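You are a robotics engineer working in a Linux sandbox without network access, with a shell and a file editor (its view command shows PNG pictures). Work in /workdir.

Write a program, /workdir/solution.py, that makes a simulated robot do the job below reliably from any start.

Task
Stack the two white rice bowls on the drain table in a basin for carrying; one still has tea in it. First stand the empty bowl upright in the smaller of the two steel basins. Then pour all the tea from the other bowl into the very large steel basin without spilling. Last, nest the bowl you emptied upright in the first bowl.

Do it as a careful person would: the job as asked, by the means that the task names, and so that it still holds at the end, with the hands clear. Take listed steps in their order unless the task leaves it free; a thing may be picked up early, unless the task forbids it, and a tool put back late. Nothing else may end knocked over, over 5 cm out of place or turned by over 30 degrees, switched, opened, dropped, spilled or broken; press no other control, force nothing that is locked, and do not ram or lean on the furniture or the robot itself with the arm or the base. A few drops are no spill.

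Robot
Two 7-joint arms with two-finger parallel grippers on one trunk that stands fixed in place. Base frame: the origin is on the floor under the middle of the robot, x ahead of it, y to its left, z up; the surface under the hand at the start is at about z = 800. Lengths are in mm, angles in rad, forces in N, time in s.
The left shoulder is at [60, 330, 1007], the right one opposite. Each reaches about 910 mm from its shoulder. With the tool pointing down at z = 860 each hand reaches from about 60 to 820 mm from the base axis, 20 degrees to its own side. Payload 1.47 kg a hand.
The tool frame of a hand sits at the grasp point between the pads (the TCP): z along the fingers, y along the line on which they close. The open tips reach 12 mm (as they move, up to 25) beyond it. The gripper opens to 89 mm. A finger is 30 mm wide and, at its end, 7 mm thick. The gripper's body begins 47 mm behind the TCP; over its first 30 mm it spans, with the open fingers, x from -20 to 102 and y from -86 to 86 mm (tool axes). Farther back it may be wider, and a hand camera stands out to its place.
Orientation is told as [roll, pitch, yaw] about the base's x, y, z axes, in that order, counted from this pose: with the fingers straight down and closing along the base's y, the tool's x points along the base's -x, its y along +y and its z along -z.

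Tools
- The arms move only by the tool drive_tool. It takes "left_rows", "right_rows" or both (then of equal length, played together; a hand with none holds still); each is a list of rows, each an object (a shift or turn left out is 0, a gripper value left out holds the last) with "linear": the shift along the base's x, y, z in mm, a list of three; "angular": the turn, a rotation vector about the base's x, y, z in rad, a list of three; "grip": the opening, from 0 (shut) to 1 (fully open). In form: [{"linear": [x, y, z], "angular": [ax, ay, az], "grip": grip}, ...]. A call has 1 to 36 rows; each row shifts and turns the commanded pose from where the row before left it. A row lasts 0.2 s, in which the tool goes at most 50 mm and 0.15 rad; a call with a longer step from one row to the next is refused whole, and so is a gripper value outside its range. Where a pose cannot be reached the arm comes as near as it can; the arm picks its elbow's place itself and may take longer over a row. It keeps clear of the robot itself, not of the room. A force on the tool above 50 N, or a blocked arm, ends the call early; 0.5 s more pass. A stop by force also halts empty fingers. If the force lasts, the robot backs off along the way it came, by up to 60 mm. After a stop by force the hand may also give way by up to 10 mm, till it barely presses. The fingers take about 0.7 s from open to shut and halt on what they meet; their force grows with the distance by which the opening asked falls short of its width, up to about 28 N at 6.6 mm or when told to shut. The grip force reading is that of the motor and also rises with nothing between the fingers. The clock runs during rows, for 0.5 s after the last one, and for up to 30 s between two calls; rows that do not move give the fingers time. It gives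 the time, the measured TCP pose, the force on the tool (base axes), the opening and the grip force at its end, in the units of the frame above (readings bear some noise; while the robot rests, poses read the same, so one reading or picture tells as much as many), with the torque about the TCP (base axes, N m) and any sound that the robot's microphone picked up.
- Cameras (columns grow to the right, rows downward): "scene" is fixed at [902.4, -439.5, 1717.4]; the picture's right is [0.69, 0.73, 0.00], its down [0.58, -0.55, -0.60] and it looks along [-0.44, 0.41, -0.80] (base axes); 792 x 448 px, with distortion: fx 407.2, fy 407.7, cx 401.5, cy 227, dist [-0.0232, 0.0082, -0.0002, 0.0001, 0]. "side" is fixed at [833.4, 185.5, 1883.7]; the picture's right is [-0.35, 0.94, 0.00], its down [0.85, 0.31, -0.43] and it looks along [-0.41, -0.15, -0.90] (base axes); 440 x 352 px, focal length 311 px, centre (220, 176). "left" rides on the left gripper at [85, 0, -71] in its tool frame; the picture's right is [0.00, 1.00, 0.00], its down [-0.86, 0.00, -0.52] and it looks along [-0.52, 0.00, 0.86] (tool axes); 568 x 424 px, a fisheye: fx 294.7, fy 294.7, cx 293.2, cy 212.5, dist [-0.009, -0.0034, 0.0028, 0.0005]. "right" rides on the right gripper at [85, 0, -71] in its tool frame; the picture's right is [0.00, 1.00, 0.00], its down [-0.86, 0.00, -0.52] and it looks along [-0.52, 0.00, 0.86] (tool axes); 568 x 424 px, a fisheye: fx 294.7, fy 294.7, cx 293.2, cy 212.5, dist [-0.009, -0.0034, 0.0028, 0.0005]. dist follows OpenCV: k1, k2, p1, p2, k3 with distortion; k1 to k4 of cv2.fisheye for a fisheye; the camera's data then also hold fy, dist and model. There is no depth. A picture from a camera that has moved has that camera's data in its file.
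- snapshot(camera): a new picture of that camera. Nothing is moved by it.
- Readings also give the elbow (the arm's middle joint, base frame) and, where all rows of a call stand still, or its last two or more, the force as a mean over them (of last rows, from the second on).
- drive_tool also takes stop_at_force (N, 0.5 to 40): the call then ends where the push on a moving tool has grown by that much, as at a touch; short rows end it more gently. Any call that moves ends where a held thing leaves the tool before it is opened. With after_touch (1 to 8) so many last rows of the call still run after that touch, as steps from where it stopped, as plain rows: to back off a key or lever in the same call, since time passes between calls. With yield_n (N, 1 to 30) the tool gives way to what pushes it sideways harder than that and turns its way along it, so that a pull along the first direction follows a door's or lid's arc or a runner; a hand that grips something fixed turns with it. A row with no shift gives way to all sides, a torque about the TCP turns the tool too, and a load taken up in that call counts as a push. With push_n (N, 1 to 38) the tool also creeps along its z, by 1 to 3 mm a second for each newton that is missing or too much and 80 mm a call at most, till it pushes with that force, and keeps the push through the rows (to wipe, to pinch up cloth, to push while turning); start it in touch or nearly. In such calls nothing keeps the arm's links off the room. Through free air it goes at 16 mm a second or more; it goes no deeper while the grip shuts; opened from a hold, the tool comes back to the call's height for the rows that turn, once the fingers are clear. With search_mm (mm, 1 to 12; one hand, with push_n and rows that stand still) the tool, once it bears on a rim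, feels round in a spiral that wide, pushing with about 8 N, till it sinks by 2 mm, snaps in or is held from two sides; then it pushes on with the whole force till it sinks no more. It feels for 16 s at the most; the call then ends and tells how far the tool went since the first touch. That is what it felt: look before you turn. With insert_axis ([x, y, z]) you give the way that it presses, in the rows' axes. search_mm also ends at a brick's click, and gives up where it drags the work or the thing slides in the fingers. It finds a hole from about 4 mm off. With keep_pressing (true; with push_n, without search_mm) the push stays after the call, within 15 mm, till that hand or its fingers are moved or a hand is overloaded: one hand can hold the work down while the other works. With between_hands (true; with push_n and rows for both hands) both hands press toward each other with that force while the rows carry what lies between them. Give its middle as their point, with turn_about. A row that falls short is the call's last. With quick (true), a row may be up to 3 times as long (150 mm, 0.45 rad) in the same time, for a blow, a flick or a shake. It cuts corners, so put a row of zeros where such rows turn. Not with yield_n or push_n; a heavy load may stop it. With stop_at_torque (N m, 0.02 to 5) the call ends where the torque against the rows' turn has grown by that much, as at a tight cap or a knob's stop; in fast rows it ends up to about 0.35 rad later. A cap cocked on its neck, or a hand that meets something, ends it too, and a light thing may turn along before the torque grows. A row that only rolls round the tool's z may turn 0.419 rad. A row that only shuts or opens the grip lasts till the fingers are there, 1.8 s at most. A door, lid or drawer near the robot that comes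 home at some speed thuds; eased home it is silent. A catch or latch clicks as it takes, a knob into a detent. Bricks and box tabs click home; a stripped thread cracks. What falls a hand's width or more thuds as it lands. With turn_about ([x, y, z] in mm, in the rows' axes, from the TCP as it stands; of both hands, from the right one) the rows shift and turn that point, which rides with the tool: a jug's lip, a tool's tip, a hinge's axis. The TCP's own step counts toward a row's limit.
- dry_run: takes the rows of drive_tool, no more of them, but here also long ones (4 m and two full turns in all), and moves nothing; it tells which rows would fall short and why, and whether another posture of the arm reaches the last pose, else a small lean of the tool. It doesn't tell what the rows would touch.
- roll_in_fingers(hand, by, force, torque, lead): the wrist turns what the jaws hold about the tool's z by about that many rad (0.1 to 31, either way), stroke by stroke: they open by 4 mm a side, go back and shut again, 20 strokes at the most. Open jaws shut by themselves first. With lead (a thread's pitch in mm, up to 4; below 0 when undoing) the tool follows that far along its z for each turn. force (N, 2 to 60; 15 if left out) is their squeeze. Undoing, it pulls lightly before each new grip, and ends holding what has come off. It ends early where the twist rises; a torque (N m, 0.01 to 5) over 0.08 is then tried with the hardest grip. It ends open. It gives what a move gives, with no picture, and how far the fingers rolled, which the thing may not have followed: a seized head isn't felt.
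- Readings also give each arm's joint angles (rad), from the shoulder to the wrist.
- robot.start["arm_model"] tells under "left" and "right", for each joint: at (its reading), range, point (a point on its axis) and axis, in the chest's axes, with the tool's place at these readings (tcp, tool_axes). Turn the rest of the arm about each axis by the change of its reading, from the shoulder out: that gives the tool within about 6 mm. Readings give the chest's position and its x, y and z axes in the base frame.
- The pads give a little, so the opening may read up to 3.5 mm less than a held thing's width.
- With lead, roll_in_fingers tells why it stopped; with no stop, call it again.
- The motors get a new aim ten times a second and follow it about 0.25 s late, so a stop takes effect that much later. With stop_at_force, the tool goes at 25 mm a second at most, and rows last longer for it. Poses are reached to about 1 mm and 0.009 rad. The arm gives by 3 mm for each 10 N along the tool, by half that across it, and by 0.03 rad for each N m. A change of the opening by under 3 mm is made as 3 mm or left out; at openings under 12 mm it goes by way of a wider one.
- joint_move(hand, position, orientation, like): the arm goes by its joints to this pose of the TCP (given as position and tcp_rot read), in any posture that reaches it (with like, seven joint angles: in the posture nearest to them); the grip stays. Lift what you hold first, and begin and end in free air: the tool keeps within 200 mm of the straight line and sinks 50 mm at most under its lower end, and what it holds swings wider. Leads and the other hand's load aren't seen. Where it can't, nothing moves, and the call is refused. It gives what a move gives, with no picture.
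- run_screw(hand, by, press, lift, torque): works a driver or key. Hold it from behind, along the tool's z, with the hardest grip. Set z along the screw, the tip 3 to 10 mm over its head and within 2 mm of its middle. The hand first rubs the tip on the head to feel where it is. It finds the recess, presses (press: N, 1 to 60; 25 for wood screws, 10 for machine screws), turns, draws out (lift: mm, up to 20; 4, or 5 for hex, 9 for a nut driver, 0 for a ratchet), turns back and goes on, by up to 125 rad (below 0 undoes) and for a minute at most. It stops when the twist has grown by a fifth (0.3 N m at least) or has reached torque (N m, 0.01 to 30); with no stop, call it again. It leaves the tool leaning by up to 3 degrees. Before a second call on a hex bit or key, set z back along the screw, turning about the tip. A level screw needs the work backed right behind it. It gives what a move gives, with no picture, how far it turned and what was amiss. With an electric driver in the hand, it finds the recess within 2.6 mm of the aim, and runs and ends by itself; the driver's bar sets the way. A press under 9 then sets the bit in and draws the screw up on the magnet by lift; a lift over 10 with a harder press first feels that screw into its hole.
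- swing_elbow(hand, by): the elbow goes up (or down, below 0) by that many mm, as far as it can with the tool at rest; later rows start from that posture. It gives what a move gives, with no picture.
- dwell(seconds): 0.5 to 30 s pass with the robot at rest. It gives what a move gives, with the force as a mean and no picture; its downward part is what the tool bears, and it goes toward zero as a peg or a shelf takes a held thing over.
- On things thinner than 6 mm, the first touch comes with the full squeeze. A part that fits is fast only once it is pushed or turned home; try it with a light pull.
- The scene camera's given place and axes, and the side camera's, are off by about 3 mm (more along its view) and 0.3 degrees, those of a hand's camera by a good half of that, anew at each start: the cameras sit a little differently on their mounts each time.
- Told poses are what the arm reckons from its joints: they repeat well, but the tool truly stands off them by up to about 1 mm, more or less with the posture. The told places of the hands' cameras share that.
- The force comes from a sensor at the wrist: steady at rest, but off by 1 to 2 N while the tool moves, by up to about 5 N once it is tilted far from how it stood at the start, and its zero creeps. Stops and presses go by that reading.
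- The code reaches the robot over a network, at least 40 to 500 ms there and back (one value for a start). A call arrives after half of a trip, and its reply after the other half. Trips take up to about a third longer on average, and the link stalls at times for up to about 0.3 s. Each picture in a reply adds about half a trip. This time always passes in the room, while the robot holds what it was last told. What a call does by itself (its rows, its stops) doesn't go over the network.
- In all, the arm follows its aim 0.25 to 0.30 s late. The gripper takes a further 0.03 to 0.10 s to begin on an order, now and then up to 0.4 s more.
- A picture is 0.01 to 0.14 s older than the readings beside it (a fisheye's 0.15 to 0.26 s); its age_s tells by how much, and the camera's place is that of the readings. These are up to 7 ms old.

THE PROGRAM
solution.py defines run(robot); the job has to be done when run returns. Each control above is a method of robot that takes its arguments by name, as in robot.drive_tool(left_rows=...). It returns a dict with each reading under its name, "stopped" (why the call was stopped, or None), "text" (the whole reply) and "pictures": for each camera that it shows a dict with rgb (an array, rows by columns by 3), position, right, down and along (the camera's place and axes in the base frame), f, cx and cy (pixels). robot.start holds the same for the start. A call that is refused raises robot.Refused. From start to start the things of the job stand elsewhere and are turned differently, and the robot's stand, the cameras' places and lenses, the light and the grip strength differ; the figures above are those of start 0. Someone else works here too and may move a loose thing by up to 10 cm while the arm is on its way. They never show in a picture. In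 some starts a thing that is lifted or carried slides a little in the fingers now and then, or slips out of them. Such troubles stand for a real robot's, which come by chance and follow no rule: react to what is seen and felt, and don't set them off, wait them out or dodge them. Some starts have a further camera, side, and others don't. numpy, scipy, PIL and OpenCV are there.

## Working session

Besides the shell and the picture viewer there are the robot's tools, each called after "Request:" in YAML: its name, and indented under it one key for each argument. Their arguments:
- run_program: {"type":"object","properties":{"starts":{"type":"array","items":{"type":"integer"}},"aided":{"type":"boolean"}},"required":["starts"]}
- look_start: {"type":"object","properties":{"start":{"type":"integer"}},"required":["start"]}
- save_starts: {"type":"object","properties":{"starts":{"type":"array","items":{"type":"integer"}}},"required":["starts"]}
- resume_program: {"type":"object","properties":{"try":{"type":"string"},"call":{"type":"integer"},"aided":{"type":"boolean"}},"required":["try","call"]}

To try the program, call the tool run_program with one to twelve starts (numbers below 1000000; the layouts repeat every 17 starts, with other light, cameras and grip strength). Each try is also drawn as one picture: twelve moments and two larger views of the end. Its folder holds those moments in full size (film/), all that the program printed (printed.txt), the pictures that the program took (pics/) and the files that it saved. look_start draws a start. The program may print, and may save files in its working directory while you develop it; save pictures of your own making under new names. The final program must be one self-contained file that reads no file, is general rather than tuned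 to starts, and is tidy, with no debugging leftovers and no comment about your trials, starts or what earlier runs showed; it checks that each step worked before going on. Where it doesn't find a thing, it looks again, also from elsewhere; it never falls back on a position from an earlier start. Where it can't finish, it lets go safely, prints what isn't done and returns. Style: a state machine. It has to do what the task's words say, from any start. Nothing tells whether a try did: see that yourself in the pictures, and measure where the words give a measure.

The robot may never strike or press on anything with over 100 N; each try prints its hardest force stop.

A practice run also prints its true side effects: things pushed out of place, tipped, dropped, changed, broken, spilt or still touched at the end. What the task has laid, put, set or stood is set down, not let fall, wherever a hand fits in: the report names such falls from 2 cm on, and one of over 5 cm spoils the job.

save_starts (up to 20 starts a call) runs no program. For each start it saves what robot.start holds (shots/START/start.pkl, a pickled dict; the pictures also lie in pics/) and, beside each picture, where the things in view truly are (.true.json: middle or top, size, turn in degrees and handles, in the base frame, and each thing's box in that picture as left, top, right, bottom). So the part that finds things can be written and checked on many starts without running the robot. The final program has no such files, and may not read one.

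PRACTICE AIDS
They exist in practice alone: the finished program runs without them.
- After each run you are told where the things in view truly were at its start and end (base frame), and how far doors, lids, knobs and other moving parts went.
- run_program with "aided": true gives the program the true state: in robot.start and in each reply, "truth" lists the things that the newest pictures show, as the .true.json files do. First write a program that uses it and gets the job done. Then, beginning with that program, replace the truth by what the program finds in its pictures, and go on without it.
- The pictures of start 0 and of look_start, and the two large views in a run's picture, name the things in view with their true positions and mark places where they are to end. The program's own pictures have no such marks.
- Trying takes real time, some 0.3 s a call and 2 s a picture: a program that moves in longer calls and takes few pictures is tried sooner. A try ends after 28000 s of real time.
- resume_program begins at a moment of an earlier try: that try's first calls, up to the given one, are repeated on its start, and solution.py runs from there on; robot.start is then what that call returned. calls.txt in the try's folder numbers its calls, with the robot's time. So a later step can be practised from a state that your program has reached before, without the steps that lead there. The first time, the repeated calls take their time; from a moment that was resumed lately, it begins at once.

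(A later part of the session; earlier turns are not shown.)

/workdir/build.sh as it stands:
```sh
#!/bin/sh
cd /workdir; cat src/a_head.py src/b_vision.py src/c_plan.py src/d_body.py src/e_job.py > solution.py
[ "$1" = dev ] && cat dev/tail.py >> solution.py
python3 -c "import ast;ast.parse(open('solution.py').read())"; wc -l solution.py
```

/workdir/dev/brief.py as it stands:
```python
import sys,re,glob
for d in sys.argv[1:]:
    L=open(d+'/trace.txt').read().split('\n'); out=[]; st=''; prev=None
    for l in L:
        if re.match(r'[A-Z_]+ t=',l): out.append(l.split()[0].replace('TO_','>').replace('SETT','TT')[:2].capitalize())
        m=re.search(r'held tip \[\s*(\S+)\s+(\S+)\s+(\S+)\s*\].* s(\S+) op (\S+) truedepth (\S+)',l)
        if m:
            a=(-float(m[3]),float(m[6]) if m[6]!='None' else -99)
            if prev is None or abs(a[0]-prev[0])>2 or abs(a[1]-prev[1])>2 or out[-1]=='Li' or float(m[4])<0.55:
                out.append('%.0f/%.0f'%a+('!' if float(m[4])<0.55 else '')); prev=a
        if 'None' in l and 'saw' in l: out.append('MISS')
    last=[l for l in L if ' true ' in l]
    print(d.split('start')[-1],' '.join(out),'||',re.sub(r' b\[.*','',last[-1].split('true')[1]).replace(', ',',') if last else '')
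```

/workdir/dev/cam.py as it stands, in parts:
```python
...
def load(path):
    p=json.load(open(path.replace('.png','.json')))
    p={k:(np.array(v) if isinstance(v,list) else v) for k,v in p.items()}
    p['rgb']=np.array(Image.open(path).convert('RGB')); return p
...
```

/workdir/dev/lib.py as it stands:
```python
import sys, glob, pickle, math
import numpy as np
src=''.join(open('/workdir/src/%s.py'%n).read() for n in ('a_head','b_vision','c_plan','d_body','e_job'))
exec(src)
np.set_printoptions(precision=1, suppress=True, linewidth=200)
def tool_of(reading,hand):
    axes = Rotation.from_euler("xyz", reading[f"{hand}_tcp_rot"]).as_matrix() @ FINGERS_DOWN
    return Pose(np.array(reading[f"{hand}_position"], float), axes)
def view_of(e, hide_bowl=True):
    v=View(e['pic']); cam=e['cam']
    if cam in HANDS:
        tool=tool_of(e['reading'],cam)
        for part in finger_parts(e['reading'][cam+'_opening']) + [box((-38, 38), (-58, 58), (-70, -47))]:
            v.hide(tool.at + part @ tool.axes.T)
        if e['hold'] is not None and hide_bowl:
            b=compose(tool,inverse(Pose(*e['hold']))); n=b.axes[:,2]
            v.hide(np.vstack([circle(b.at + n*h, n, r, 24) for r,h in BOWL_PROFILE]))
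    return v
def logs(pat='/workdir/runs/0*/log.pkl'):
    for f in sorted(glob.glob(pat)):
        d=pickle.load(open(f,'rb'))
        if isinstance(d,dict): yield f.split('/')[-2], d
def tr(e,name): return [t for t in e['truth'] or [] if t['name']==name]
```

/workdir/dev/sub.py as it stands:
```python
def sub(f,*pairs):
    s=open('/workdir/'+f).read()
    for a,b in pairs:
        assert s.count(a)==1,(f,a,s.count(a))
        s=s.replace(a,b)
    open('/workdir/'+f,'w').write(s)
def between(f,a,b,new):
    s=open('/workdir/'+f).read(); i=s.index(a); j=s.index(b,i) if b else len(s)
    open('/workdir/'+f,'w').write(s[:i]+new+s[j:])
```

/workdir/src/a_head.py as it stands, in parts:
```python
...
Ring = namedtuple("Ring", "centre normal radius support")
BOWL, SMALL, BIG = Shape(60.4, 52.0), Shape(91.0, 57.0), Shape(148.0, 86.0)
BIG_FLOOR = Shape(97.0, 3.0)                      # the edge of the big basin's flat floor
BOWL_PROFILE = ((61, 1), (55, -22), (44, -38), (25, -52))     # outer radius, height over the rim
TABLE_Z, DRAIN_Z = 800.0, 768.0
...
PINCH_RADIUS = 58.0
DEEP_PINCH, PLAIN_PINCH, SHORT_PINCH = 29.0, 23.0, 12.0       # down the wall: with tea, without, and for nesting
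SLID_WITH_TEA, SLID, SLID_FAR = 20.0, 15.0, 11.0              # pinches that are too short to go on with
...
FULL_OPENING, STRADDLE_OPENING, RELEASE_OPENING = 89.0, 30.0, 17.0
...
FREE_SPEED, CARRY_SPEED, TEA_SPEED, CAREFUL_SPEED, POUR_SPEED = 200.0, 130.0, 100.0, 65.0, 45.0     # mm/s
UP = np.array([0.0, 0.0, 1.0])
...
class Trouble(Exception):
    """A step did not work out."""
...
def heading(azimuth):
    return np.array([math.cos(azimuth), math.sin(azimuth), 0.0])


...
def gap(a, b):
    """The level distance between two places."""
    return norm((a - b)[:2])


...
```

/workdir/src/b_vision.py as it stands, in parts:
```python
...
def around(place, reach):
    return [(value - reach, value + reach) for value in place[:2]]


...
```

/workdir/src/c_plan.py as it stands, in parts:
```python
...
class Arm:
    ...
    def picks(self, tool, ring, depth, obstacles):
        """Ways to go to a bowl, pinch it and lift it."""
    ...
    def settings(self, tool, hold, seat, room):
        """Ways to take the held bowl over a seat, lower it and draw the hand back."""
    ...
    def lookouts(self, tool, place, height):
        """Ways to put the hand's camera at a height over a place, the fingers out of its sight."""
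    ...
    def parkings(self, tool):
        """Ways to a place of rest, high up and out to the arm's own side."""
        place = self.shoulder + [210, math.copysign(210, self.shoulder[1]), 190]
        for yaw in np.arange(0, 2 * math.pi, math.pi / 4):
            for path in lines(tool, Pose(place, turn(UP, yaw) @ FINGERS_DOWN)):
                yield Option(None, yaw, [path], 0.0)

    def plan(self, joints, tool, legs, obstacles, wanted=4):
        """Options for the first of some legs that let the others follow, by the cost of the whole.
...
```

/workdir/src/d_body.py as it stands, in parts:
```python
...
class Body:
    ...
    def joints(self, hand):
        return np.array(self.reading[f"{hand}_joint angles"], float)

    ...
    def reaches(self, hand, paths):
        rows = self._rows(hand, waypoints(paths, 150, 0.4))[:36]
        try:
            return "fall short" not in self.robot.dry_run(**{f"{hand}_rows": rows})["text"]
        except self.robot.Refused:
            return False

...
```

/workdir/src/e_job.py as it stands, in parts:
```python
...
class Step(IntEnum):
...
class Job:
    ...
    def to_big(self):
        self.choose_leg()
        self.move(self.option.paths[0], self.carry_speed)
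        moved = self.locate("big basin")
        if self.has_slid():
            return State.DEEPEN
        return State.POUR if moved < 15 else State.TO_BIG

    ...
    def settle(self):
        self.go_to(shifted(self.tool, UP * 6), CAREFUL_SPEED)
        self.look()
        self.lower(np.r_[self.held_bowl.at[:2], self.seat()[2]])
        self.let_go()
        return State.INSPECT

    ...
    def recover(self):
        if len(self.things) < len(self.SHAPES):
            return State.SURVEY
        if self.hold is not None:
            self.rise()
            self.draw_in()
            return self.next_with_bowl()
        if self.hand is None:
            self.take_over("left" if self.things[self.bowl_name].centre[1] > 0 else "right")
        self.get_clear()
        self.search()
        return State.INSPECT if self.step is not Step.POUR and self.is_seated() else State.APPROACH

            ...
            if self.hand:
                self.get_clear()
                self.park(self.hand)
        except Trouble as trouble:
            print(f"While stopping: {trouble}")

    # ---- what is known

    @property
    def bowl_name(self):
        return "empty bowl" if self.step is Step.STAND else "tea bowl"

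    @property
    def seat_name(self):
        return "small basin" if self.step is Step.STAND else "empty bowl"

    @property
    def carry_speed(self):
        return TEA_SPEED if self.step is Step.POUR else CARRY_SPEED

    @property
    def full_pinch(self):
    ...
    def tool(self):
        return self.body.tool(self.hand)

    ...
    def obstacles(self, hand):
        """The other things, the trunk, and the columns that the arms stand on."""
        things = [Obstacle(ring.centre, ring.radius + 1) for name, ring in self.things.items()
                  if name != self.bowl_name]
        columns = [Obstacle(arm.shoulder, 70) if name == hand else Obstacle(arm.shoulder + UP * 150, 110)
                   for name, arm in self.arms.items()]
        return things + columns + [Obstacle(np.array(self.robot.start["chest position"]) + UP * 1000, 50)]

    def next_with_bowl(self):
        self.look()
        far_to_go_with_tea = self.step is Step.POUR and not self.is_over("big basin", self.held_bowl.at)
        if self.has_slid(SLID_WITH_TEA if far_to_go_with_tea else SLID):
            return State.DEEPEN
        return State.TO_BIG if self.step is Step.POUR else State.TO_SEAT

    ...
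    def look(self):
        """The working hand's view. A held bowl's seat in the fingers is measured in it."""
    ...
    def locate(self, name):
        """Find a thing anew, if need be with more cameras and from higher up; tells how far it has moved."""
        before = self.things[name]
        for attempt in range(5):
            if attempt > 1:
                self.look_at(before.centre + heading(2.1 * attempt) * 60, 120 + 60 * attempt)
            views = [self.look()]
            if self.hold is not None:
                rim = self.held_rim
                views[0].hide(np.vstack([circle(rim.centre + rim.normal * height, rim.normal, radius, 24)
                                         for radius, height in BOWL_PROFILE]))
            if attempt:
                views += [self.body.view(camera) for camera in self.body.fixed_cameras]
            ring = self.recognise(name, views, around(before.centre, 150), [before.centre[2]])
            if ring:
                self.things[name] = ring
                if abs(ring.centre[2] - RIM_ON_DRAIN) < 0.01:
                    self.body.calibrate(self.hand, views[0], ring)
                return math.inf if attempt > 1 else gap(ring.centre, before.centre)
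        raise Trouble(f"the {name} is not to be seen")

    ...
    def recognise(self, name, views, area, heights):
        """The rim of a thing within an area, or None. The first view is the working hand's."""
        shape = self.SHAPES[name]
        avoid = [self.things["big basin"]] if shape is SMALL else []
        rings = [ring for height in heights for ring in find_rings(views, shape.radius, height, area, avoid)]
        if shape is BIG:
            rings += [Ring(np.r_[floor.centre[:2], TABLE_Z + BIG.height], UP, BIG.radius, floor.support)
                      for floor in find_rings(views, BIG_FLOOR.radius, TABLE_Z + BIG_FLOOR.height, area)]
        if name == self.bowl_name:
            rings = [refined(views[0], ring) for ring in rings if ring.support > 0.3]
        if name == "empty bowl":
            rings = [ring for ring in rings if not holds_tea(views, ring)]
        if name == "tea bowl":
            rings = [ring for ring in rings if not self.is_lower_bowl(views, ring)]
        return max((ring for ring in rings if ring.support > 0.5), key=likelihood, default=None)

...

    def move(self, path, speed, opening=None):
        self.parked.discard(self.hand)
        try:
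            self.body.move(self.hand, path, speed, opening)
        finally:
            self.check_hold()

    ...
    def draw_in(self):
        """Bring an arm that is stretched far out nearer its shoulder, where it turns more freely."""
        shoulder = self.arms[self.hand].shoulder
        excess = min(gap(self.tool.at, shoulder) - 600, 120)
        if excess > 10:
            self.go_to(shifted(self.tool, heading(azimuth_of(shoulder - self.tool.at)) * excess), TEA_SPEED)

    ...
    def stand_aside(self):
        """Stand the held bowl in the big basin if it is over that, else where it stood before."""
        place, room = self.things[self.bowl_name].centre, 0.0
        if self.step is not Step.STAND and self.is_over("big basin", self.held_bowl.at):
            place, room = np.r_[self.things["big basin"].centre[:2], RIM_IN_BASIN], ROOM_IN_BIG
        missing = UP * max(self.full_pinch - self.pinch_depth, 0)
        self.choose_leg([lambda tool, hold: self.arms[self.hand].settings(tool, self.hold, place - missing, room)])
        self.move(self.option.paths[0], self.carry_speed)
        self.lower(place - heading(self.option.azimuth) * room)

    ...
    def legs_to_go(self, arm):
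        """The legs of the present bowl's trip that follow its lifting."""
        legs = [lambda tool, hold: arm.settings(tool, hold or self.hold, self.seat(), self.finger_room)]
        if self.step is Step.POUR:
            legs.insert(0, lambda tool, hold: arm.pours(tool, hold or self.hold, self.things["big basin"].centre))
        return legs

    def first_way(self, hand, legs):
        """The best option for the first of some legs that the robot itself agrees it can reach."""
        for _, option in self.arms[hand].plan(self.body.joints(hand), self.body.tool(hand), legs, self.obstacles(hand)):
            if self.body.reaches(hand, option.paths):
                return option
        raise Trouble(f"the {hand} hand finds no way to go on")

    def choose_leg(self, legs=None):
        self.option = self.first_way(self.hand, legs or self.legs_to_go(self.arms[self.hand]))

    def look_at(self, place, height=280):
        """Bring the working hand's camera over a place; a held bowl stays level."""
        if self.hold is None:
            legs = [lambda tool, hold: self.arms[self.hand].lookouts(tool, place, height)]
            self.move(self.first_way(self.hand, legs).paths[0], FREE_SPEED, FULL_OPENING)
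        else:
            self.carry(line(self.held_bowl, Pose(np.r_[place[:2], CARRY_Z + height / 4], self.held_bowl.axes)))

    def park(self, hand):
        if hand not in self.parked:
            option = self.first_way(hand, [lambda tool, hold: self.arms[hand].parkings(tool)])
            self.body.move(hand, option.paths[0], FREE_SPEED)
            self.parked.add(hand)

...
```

Request:
run_program:
  starts: [9,7,11,14,0,5]
  aided: true

```text
start 9: the program ran to its end; ended at 177 s after 69 calls; force stops 0; side effects: none; picture: runs/010_start9/film.png
truly, at the start (base frame, mm): white rice bowl middle [700.0, -235.0, 795.0], turned -176.0 degrees; steel basin middle [471.0, 256.0, 829.0], turned 76.0 degrees; white rice bowl middle [765.0, -66.0, 795.0], turned -144.0 degrees; big steel basin middle [440.0, -240.0, 843.0], turned -90.0 degrees; bowl top [700.0, -235.0, 777.0], turned -176.0 degrees
truly, at the end (base frame, mm): white rice bowl middle [478.0, 265.0, 831.0], turned 161.0 degrees; steel basin middle [471.0, 256.0, 829.0], turned 76.0 degrees; white rice bowl middle [478.0, 265.0, 840.0], turned -109.0 degrees; big steel basin middle [440.0, -240.0, 843.0], turned -90.0 degrees; bowl top [478.0, 265.0, 813.0], turned 161.0 degrees
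Done: the tea is in the big basin and the bowls are stacked in the small one.

start 7: the program ran to its end; ended at 195 s after 90 calls; force stops 0; side effects: none; picture: runs/010_start7/film.png
truly, at the start (base frame, mm): white rice bowl middle [731.0, -252.0, 795.0], turned 98.0 degrees; steel basin middle [500.0, 147.0, 829.0], turned -105.0 degrees; white rice bowl middle [810.0, 38.0, 795.0], turned 13.0 degrees; big steel basin middle [440.0, -240.0, 843.0], turned -90.0 degrees; bowl top [731.0, -252.0, 777.0], turned 98.0 degrees
truly, at the end (base frame, mm): white rice bowl middle [508.0, 153.0, 831.0], turned 33.0 degrees; steel basin middle [500.0, 147.0, 829.0], turned -105.0 degrees; white rice bowl middle [508.0, 153.0, 840.0], turned 33.0 degrees; big steel basin middle [440.0, -240.0, 843.0], turned -90.0 degrees; bowl top [508.0, 153.0, 813.0], turned 33.0 degrees
LIFT: the empty bowl slipped out of the fingers | The tea bowl has slid in the fingers; taking it anew. | Done: the tea is in the big basin and the bowls are stacked in the small one.

start 11: the program ran to its end; ended at 216 s after 100 calls; force stops 0; side effects: none; picture: runs/010_start11/film.png
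truly, at the start (base frame, mm): white rice bowl middle [631.0, -102.0, 795.0], turned 98.0 degrees; steel basin middle [328.0, 399.0, 829.0], turned -70.0 degrees; white rice bowl middle [729.0, 236.0, 795.0], turned 75.0 degrees; big steel basin middle [340.0, -90.0, 843.0], turned -90.0 degrees; bowl top [631.0, -102.0, 777.0], turned 98.0 degrees; purple cloth middle [535.0, -279.0, 797.0], its own corners [[474.0, -207.0, 801.0], [472.0, -213.0, 804.0], [470.0, -215.0, 807.0], [482.0, -207.0, 810.0]], 25% lying open
truly, at the end (base frame, mm): white rice bowl middle [328.0, 405.0, 831.0], turned 105.0 degrees; steel basin middle [328.0, 399.0, 829.0], turned -70.0 degrees; white rice bowl middle [328.0, 405.0, 840.0], turned -144.0 degrees; big steel basin middle [340.0, -90.0, 843.0], turned -90.0 degrees; bowl top [328.0, 405.0, 813.0], turned 105.0 degrees
INSPECT: the tea bowl does not stand as it should | Done: the tea is in the big basin and the bowls are stacked in the small one.

start 14: the program ran to its end; ended at 167 s after 73 calls; force stops 0; side effects: none; picture: runs/010_start14/film.png
truly, at the start (base frame, mm): white rice bowl middle [631.0, -52.0, 795.0], turned 98.0 degrees; steel basin middle [367.0, 371.0, 829.0], turned -41.0 degrees; white rice bowl middle [625.0, 135.0, 795.0], turned 137.0 degrees; big steel basin middle [340.0, -40.0, 843.0], turned -90.0 degrees; bowl top [631.0, -52.0, 777.0], turned 98.0 degrees
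truly, at the end (base frame, mm): white rice bowl middle [371.0, 376.0, 831.0], turned 118.0 degrees; steel basin middle [367.0, 371.0, 829.0], turned -41.0 degrees; white rice bowl middle [372.0, 375.0, 842.0], turned 144.0 degrees; big steel basin middle [340.0, -40.0, 843.0], turned -90.0 degrees; bowl top [371.0, 376.0, 813.0], turned 118.0 degrees
Done: the tea is in the big basin and the bowls are stacked in the small one.

start 0: the program ran to its end; ended at 189 s after 92 calls; force stops 0; side effects: none; picture: runs/010_start0/film.png
truly, at the start (base frame, mm): white rice bowl middle [681.0, -202.0, 795.0], turned 98.0 degrees; steel basin middle [406.0, 323.0, 829.0], turned -87.0 degrees; white rice bowl middle [822.0, 23.0, 795.0], turned -167.0 degrees; big steel basin middle [390.0, -190.0, 843.0], turned -90.0 degrees; bowl top [681.0, -202.0, 777.0], turned 98.0 degrees
truly, at the end (base frame, mm): white rice bowl middle [412.0, 332.0, 831.0], turned 111.0 degrees; steel basin middle [406.0, 323.0, 829.0], turned -87.0 degrees; white rice bowl middle [412.0, 331.0, 843.0], turned -130.0 degrees; big steel basin middle [390.0, -190.0, 843.0], turned -90.0 degrees; bowl top [412.0, 332.0, 813.0], turned 111.0 degrees
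The tea bowl has slid in the fingers; taking it anew. | Done: the tea is in the big basin and the bowls are stacked in the small one.

start 5: the program ran to its end; ended at 186 s after 94 calls; force stops 0; side effects: none; picture: runs/010_start5/film.png
truly, at the start (base frame, mm): white rice bowl middle [681.0, -102.0, 795.0], turned 98.0 degrees; steel basin middle [492.0, 212.0, 829.0], turned 81.0 degrees; white rice bowl middle [764.0, 82.0, 795.0], turned 99.0 degrees; big steel basin middle [390.0, -90.0, 843.0], turned -90.0 degrees; bowl top [681.0, -102.0, 777.0], turned 98.0 degrees
truly, at the end (base frame, mm): white rice bowl middle [492.0, 216.0, 831.0], turned 95.0 degrees; steel basin middle [492.0, 212.0, 829.0], turned 81.0 degrees; white rice bowl middle [492.0, 216.0, 840.0], turned 117.0 degrees; big steel basin middle [390.0, -90.0, 843.0], turned -90.0 degrees; bowl top [492.0, 216.0, 813.0], turned 95.0 degrees
INSPECT: the tea bowl does not stand as it should | Done: the tea is in the big basin and the bowls are stacked in the small one.
```

```bash
cd /workdir && python3 dev/brief.py runs/010_* | cut -c1-230; sed -n '/^LIFT/,/^APPROACH/p' runs/010_start7/trace.txt | head -10 | sed 's/ s\[500.*//' | cut -c1-220; for s in 11 5 14 0; do echo == $s; sed -n '/^SHORTEN/,$p' runs/010_start$s/trace.txt | sed 's/ b\[3.*//; s/ s\[[0-9].*//; s/\["stopped.*//' | grep -v "saw small\|saw big\|^[A-Z]"| cut -c1-120 | head -9; done
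```

```text
0 Su Ap Gr Li 23/23 >s 21/22 Se In Ap Gr Li 27/27 >b Po 24/26 28/27 26/26 21/21 18/19 13/13 De Li 26/27 >s Se >s >s Se Sh Tt 12/13 In St ||  w[412,332,831]/0 s[406,323,829]/0 w[412,331,843]/2
11 Su Ap Gr Li 20/20 >s Se In Ap Gr Li 32/29 >b 29/27 Po 31/28 29/28 >s Se Sh Tt 8/15! In Re Ap Gr Tt 13/11 In St ||  w[328,405,831]/0 s[328,399,829]/0 w[328,405,840]/0
14 Su Ap Gr Li 20/21 >s Se In Ap Gr Li 23/22 >b 20/20 Po 17/17 >s Se Sh Tt 11/11! In St ||  w[371,376,831]/0 s[367,371,829]/0 w[372,375,842]/3
5 Su Ap Gr Li 24/23 >s 22/23 Se In Ap Gr Li 26/26 >b Po 29/27 26/26 >s Se Sh Tt -2/16! In Re Ap Gr Tt 12/11 In St ||  w[492,216,831]/0 s[492,212,829]/0 w[492,216,840]/0
7 Su Ap Gr Li Re Ap Gr Li 16/18 >s 12/14 Se In Ap Gr Li 26/26 >b 23/22 Po 18/18 10/12 13/13 De Li 27/27 >s 25/26 Se Sh In St ||  w[508,153,831]/0 s[500,147,829]/0 w[508,153,840]/0
9 Su Ap Gr Li 22/22 >s Se In Ap Gr Li 25/25 >b Po >s Se Sh In St ||  w[478,265,831]/0 s[471,256,829]/0 w[478,265,840]/0
LIFT t=27 #10 right
      #11 drive_tool right 30.8 [681.3, -306.8, 943.3] F [0.1, -0.1, 0.2] op 0.0 ['stopped in row 15 (right hand): the held thing left the tool; the commanded pose is now the measured one']
LIFT: the empty bowl slipped out of the fingers
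RECOVER t=31 #11 right
      #15 true w[707, -289, 795]/0
    saw big basin 3 [ 442.2 -243.8  886. ] tilt 0.0 s0.81
    saw small basin 3 [501.1 137.4 857. ] tilt 0.0 s0.82
    saw empty bowl 3 [ 704.3 -293.1  820. ] tilt 0.0 s0.97
APPROACH t=36 #17 right
LIFT t=53 #24 right
== 11
      #64 drive_tool left 154.8 [346.0, 347.4, 897.7] F [0.3, -0.4, -0.4] op 17.2 []
      #67 true w[327, 405, 831]/0
    held tip [55.6  0.7 -7.7] swing 3.8 wall 14.9 mid [323.  410.3 869.9] tilt 8.6 s0.54 op 5.5 truedepth 14.6
      #69 drive_tool left 161.9 [343.7, 349.3, 882.8] F [0.3, 0.0, 0.8] op 5.5 
      #73 true w[327, 405, 831]/0
    saw tea bowl 1 [328.  404.3 872.9] tilt 7.4 s0.91
    saw tea bowl 3 [327.5 406.5 872.4] tilt 7.6 s0.90
    saw tea bowl 1 [326.8 404.9 871. ] tilt 7.0 s0.86
    saw tea bowl 1 [326.7 405.3 870.5] tilt 7.2 s0.76
== 5
      #61 drive_tool right 136.3 [456.7, 170.7, 890.2] F [-0.2, -0.6, -1.0] op 17.1 []
      #64 true w[490, 213, 831]/0
    held tip [58.2 -0.3  2.3] swing -1.7 wall 9.3 mid [501.5 226.7 858. ] tilt 11.9 s0.44 op 5.9 truedepth 16.3
      #66 drive_tool right 143.2 [459.0, 174.4, 887.2] F [-0.2, -0.4, -1.6] op 5.9 
      #70 true w[491, 214, 831]/0
    saw tea bowl 1 [490.8 214.  870. ] tilt 9.8 s0.87
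    saw tea bowl 3 [491.  212.7 870.6] tilt 9.7 s0.90
    saw tea bowl 1 [491.1 214.3 871. ] tilt 9.6 s0.86
    saw tea bowl 1 [491.1 214.5 870. ] tilt 9.8 s0.85
== 14
      #60 drive_tool right 144.6 [347.2, 319.0, 885.0] F [0.2, -0.3, 0.6] op 16.8 []
      #63 true w[371, 376, 831]/0
    held tip [ 54.   -0.2 -10.8] swing -0.9 wall 21.4 mid [372.7 376.2 853.6] tilt 1.1 s0.52 op 5.1 truedepth 11.3
      #65 drive_tool right 151.4 [347.2, 318.4, 881.7] F [0.4, -0.5, 0.3] op 5.1 
      #69 true w[371, 376, 831]/0
    saw tea bowl 1 [371.9 376.8 868.3] tilt 0.0 s0.85
== 0
      #79 drive_tool right 168.9 [380.3, 272.1, 894.8] F [-0.4, 0.6, -0.7] op 16.8 []
      #82 true w[413, 331, 831]/0
    held tip [ 53.3  -0.2 -12.3] swing -1.4 wall 22.9 mid [409.8 327.3 864.1] tilt 2.0 s0.76 op 4.8 truedepth 13.1
      #84 drive_tool right 175.4 [380.4, 273.0, 879.0] F [-0.6, 0.7, 0.4] op 4.8 
      #88 true w[412, 332, 831]/0
    saw tea bowl 1 [411.6 331.  868.3] tilt 0.0 s0.93
```

```bash
cd /workdir && sed -n '/^DEEPEN/,/^SHORTEN/p' runs/010_start0/trace.txt | sed 's/ b\[390, -190, 843.*//; s/\["stopped.*//' | cut -c1-130; sed -n 9,12p runs/010_start7/calls.txt; ls runs/010_start0/film
```

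```text
DEEPEN t=129 #52 right
The tea bowl has slid in the fingers; taking it anew.
      #56 drive_tool right 136.4 [387.3, -214.4, 865.4] F [-0.4, 0.2, -1.4] op 4.8 
      #58 drive_tool right 139.6 [387.1, -209.0, 851.3] F [-0.2, 0.0, 0.2] op 16.8 []
LIFT t=141 #59 right
      #61 true w[409, 326, 831]/0 s[406, 323, 829]/0 w[389, -178, 938]/1
    held tip [ 47.3   0.1 -26.1] swing 0.6 wall 22.1 mid [ 389.5 -177.7  937.1] tilt 0.5 s0.72 op 5.6 truedepth 27.0
TO_SEAT t=145 #61 right
      #64 true w[409, 326, 831]/0 s[406, 323, 829]/0 w[409, 324, 938]/1
    held tip [ 47.1  -0.  -26. ] swing 0.2 wall 22.1 mid [408.2 324.2 936.9] tilt 0.6 s0.74 op 5.2 truedepth 27.0
    saw empty bowl 1 [408.8 325.3 856.7] tilt 0.0 s0.95
SET_DOWN t=152 #64 right
      #66 true w[409, 326, 831]/0 s[406, 323, 829]/0 w[410, 325, 890]/0
    held tip [ 47.6   0.  -25.6] swing 0.3 wall 21.7 mid [409.3 326.  888.5] tilt 0.3 s0.80 op 5.2 truedepth 27.1
    saw empty bowl 1 [400.2 302.3 856.7] tilt 0.0 s0.54
TO_SEAT t=157 #67 right
      #70 true w[409, 326, 831]/0 s[406, 323, 829]/0 w[401, 301, 938]/1
    held tip [ 47.6   0.1 -24.8] swing 0.5 wall 21.9 mid [400.2 302.3 936.6] tilt 0.4 s0.84 op 5.2 truedepth 26.2
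    saw empty bowl 1 [408.4 322.9 856.7] tilt 0.0 s0.81
TO_SEAT t=158 #70 right
      #73 true w[409, 326, 831]/0 s[406, 323, 829]/0 w[409, 322, 939]/1
    held tip [ 47.1   0.  -26. ] swing 0.3 wall 22.0 mid [408.6 322.4 937.4] tilt 0.5 s0.72 op 5.2 truedepth 27.6
    saw empty bowl 1 [409.2 325.4 856.7] tilt 0.0 s0.95
SET_DOWN t=160 #73 right
      #75 true w[409, 326, 831]/0 s[406, 323, 829]/0 w[410, 325, 890]/0
    held tip [ 47.4   0.  -25.9] swing 0.4 wall 21.9 mid [409.5 325.6 888.5] tilt 0.2 s0.78 op 5.2 truedepth 27.4
    saw empty bowl 1 [409.2 324.5 856.7] tilt 0.0 s0.71
      #77 drive_tool right 165.9 [381.8, 274.2, 882.2] F [-0.4, 0.4, -0.1] op 5.2 
SHORTEN t=166 #77 right
9 25.8 s drive_tool
10 27.4 s drive_tool
11 30.8 s drive_tool
12 31.8 s drive_tool
00_0s.png
01_13s.png
02_26s.png
03_49s.png
04_60s.png
05_72s.png
06_88s.png
07_106s.png
08_126s.png
09_152s.png
10_171s.png
11_189s.png
```

View /workdir/runs/010_start0/film.png

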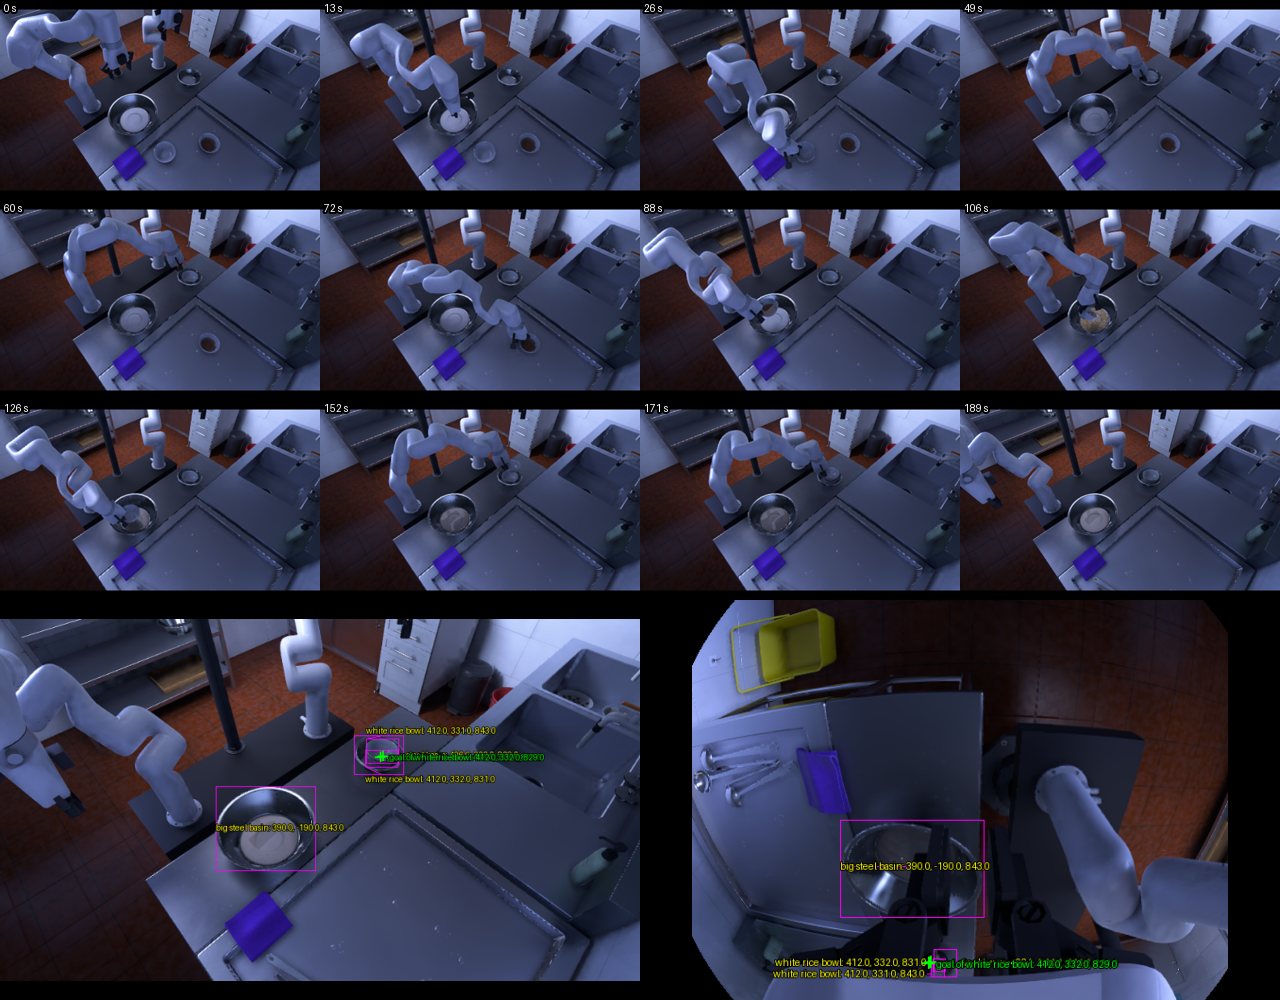

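```bash
cd /workdir && python3 - <<'EOF'
exec(open('dev/sub.py').read())
sub('src/a_head.py',("((61, 1), (55, -22), (44, -38), (25, -52))","((62, 1), (57, -22), (47, -38), (27, -53))"),("29.0, 23.0, 12.0","29.0, 23.0, 11.0"))
sub('src/e_job.py',
("""            ring = self.recognise(name, views, around(before.centre, 150), [before.centre[2]])
""","""            ring = (self.recognise(name, views, around(before.centre, 10), [before.centre[2]])
                    or self.recognise(name, views, around(before.centre, 150), [before.centre[2]]))
"""),
("""UP * 6), CAREFUL_SPEED)
        self.look()
""","""UP * 6), CAREFUL_SPEED)
"""))
EOF
cat > dev/plan2.py <<'EOF'
import json,time
exec(open('/workdir/dev/lib.py').read())
J=float(sys.argv[1]); rng=np.random.default_rng(int(sys.argv[2]) if len(sys.argv)>2 else 0); mode=sys.argv[3] if len(sys.argv)>3 else 'bowl'
class R: pass
for i in range(17):
    s=pickle.load(open(f'/workdir/shots/{i}/start.pkl','rb')); T=json.load(open(f'/workdir/shots/{i}/pics/000_scene.true.json'))['things']
    bowls=sorted([t['centre'] for t in T if t['name']=='white rice bowl'],key=lambda c:c[1])
    e,t=[np.array([*b[:2],820.]) for b in bowls]
    sm=np.array([*[x for x in T if x['name']=='steel basin'][0]['centre'][:2],857.]); bg=np.array([*[x for x in T if x['name']=='big steel basin'][0]['centre'][:2],886.])
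    out=f'{i:2d}'
    for step in (Step.STAND,Step.POUR):
        r=R(); r.start=s; j=Job(r); j.step=step
        while True:
            d=heading(rng.uniform(-math.pi,math.pi))*J
            p=dict(e=e,t=t,sm=sm,bg=bg); k=('e' if step is Step.STAND else 't') if mode=='bowl' else 'sm'; p[k]=p[k]+d
            if J==0 or (mode=='bowl' and p[k][0]>bg[0]+270 and gap(p['e'],p['t'])>125) or (mode!='bowl' and gap(p['sm'],bg)>245 and bg[0]-70<p['sm'][0]<bg[0]+110): break
        j.things={'big basin':Ring(bg,UP,148,1),'small basin':Ring(p['sm'],UP,91,1),'tea bowl':Ring(p['t'],UP,60.4,1),'empty bowl':Ring(p['e'] if step is Step.STAND else np.r_[p['sm'][:2],856],UP,60.4,1)}
        out+=f' | {step.name} {p[k][:2].round()}'
        for h,a in j.arms.items():
            t0=time.time(); ob=j.obstacles(h); ring=j.things[j.bowl_name]
            f=a.plan(j.body.joints(h),j.body.tool(h),[lambda tool,hold:a.picks(tool,ring,j.full_pinch,ob)]+j.legs_to_go(a),ob)
            out+=f' {h[0]} '+('%.1f'%f[0][0] if f else '---')+'(%.0fs)'%(time.time()-t0)
    print(out,flush=True)
EOF
(python3 dev/plan2.py 100 1 > /tmp/p1.txt &  python3 dev/plan2.py 100 2 basin > /tmp/p2.txt; wait); cat /tmp/p1.txt; echo; cat /tmp/p2.txt | grep -- "--- *([0-9]*s) r ---"
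```

```text
 0 | STAND [ 781. -195.] l ---(0s) r 0.2(1s) | POUR [727.  54.] l 1.1(2s) r 0.7(2s)
 1 | STAND [ 719. -195.] l 0.6(1s) r ---(3s) | POUR [847.  11.] l 1.6(1s) r ---(2s)
 2 | STAND [ 727. -212.] l 1.2(1s) r 0.2(1s) | POUR [813.  72.] l 1.1(3s) r 1.6(1s)
 3 | STAND [786. -54.] l 0.3(1s) r 0.2(1s) | POUR [617. 210.] l 1.2(3s) r 0.7(2s)
 4 | STAND [ 664. -296.] l 1.9(1s) r 0.2(1s) | POUR [843.  63.] l 2.0(2s) r ---(0s)
 5 | STAND [ 763. -159.] l 1.0(1s) r 0.2(1s) | POUR [764. 182.] l 0.7(2s) r ---(0s)
 6 | STAND [ 650. -250.] l 0.3(1s) r 0.2(1s) | POUR [786. 100.] l 0.7(2s) r 1.2(2s)
 7 | STAND [ 747. -153.] l 0.4(1s) r 0.3(1s) | POUR [907.  64.] l ---(0s) r ---(0s)
 8 | STAND [ 748. -251.] l ---(0s) r 0.2(1s) | POUR [828.  71.] l 0.7(2s) r ---(0s)
 9 | STAND [ 798. -217.] l ---(0s) r 0.2(1s) | POUR [862. -91.] l ---(0s) r 1.0(2s)
10 | STAND [694. -74.] l 0.2(1s) r 0.2(1s) | POUR [640. 169.] l 0.8(2s) r 0.7(2s)
11 | STAND [714. -47.] l 0.3(1s) r 0.2(1s) | POUR [735. 136.] l 1.0(3s) r 0.7(2s)
12 | STAND [731. -96.] l 0.3(1s) r 0.2(1s) | POUR [811.  83.] l 0.7(2s) r 1.7(1s)
13 | STAND [ 729. -170.] l 0.4(1s) r 0.2(1s) | POUR [711.  90.] l 0.7(2s) r 0.8(2s)
14 | STAND [ 651. -150.] l 0.3(1s) r 0.2(1s) | POUR [689. 212.] l 0.8(2s) r 0.8(2s)
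15 | STAND [ 780. -163.] l 2.1(1s) r 0.2(1s) | POUR [803. -39.] l 0.8(2s) r 0.7(2s)
16 | STAND [766. -99.] l 0.5(1s) r 0.2(1s) | POUR [735. 119.] l 0.8(2s) r 0.7(2s)
```

```bash
cd /workdir && for r in 006_start4 006_start5 007_start10 007_start11; do echo == $r; sed -n '1,/^LIFT/p' runs/$r/trace.txt | grep -v "advance\|all True\|drive_tool\|SURV" | cut -c1-110; done
```

```text
== 006_start4
true w[631, -202, 795]/0 s[418, 108, 829]/0 w[747, 92, 795]/0 b[340, -190, 843]/0
APPROACH t=0 #0 None
    saw empty bowl 1 [ 632.3 -203.   820. ] tilt 0.0 s0.86
GRASP t=18 #6 right
      #8 true w[694, -197, 795]/0 s[418, 108, 829]/0 w[747, 92, 795]/0 b[340, -190, 843]/0
    saw empty bowl 1 [ 694.8 -196.2  820. ] tilt 0.0 s0.79
APPROACH t=24 #9 right
    saw empty bowl 1 [ 693.2 -198.9  820. ] tilt 0.0 s0.88
GRASP t=28 #12 right
    saw empty bowl 1 [ 692.8 -198.9  820. ] tilt 0.0 s0.83
LIFT t=38 #16 right
== 006_start5
true w[681, -102, 795]/0 s[492, 212, 829]/0 w[764, 82, 795]/0 b[390, -90, 843]/0
APPROACH t=0 #0 None
    saw empty bowl 1 [ 681.8 -100.2  820. ] tilt 0.0 s0.84
GRASP t=16 #6 right
      #8 true w[760, -54, 795]/0 s[492, 212, 829]/0 w[764, 82, 795]/0 b[390, -90, 843]/0
    saw empty bowl 1 [759.7 -52.4 820. ] tilt 0.0 s0.89
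APPROACH t=21 #9 right
    saw empty bowl 1 [761.2 -50.2 820. ] tilt 0.0 s0.83
GRASP t=24 #12 right
    saw empty bowl 1 [763.7  81.7 820. ] tilt 0.0 s0.81
APPROACH t=29 #15 right
    saw empty bowl 1 [761.6 -52.2 820. ] tilt 0.0 s0.94
APPROACH t=32 #18 right
    saw empty bowl 1 [760.8 -52.9 820. ] tilt 0.0 s0.87
GRASP t=35 #21 right
    saw empty bowl 1 [760.8 -53.  820. ] tilt 0.0 s0.86
LIFT t=44 #25 right
== 007_start10
true w[631, -152, 795]/0 s[433, 152, 829]/0 w[700, 89, 795]/0 b[340, -140, 843]/0
APPROACH t=0 #0 None
    saw empty bowl 1 [ 633.2 -153.5  820. ] tilt 0.0 s0.80
GRASP t=18 #6 right
      #8 true w[651, -98, 795]/0 s[433, 152, 829]/0 w[700, 89, 795]/0 b[340, -140, 843]/0
    saw empty bowl 1 [ 653.6 -100.8  820. ] tilt 0.0 s0.65
APPROACH t=23 #9 right
    saw empty bowl 1 [653.9 -99.  820. ] tilt 0.0 s0.70
GRASP t=27 #12 right
    saw empty bowl 1 [652.7 -99.5 820. ] tilt 0.0 s0.71
LIFT t=36 #16 right
== 007_start11
true w[631, -102, 795]/0 s[328, 399, 829]/0 w[729, 236, 795]/0 b[340, -90, 843]/0
APPROACH t=0 #0 None
    saw empty bowl 1 [632.  -98.1 820. ] tilt 0.0 s0.78
GRASP t=17 #6 right
      #8 true w[693, -71, 795]/0 s[328, 399, 829]/0 w[729, 236, 795]/0 b[340, -90, 843]/0
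    saw empty bowl 1 [695.1 -66.2 820. ] tilt 0.0 s0.71
APPROACH t=22 #9 right
    saw empty bowl 1 [694.9 -68.6 820. ] tilt 0.0 s0.78
GRASP t=26 #12 right
    saw empty bowl 1 [694.3 -68.4 820. ] tilt 0.0 s0.81
LIFT t=35 #16 right
```

```bash
cd /workdir && python3 - <<'EOF'
exec(open('dev/sub.py').read())
sub('src/e_job.py',
("""            self.draw_in()
            return self.next_with_bowl()
        if self.hand is None:""","""            self.draw_in()
            if self.best_way(self.hand, self.legs_to_go(self.arms[self.hand])):
                return self.next_with_bowl()
            self.stand_aside()
        if self.hand is None:"""),
("""        avoid = [self.things["big basin"]] if shape is SMALL else []
""","""        alike = {"small basin": "big basin", "empty bowl": "tea bowl"}.get(name)
        avoid = [self.things[alike]] if alike and self.step is Step.STAND else []
"""))
between('src/e_job.py','    def first_way(','    def look_at(','''    def best_way(self, hand, legs):
        """The best option for the first of some legs that the robot itself agrees it can reach, or None."""
        plans = self.arms[hand].plan(self.body.joints(hand), self.body.tool(hand), legs, self.obstacles(hand))
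        return next((option for _, option in plans if self.body.reaches(hand, option.paths)), None)

    def set_out(self, hand, legs, speed, opening=None):
        """Go along the first path of the best way to do some legs; gives that way."""
        option = self.best_way(hand, legs)
        if option is None:
            raise Trouble(f"the {hand} hand finds no way to go on")
        self.move(option.paths[0], speed, opening, hand)
        return option

''')
sub('src/e_job.py',
("""        self.choose_leg()
        self.move(self.option.paths[0], self.carry_speed)
        moved""","""        self.option = self.set_out(self.hand, self.legs_to_go(self.arm), self.carry_speed)
        moved"""),
("""        self.choose_leg()
        self.move(self.option.paths[0], self.carry_speed)
        return""","""        self.option = self.set_out(self.hand, self.legs_to_go(self.arm), self.carry_speed)
        return"""),
("self.legs_to_go(self.arms[self.hand])","self.legs_to_go(self.arm)"),
("""        self.choose_leg([lambda tool, hold: self.arms[self.hand].settings(tool, self.hold, place - missing, room)])
        self.move(self.option.paths[0], self.carry_speed)
""","""        legs = [lambda tool, hold: self.arm.settings(tool, self.hold, place - missing, room)]
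        self.option = self.set_out(self.hand, legs, self.carry_speed)
"""),
("""            legs = [lambda tool, hold: self.arms[self.hand].lookouts(tool, place, height)]
            self.move(self.first_way(self.hand, legs).paths[0], FREE_SPEED, FULL_OPENING)
""","""            legs = [lambda tool, hold: self.arm.lookouts(tool, place, height)]
            self.set_out(self.hand, legs, FREE_SPEED, FULL_OPENING)
"""),
("""            option = self.first_way(hand, [lambda tool, hold: self.arms[hand].parkings(tool)])
            self.body.move(hand, option.paths[0], FREE_SPEED)
""","""            self.set_out(hand, [lambda tool, hold: self.arms[hand].parkings(tool)], FREE_SPEED)
"""),
("""    def move(self, path, speed, opening=None):
        self.parked.discard(self.hand)
        try:
            self.body.move(self.hand, path, speed, opening)
""","""    def move(self, path, speed, opening=None, hand=None):
        hand = hand or self.hand
        self.parked.discard(hand)
        try:
            self.body.move(hand, path, speed, opening)
"""),
("""        shoulder = self.arms[self.hand].shoulder
""","""        shoulder = self.arm.shoulder
"""),
("""    @property
    def tool(self):""","""    @property
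    def arm(self):
        return self.arms[self.hand]

    @property
    def tool(self):"""))
sub('src/e_job.py',
("""        alike = {"small basin": "big basin", "empty bowl": "tea bowl"}.get(name)
        avoid = [self.things[alike]] if alike and self.step is Step.STAND else []
""","""        avoid = [self.things["big basin"]] if shape is SMALL else []
        if name == self.bowl_name == "empty bowl":
            avoid = [self.things["tea bowl"]]
"""))
EOF
./build.sh dev
```

```text
1326 solution.py
```

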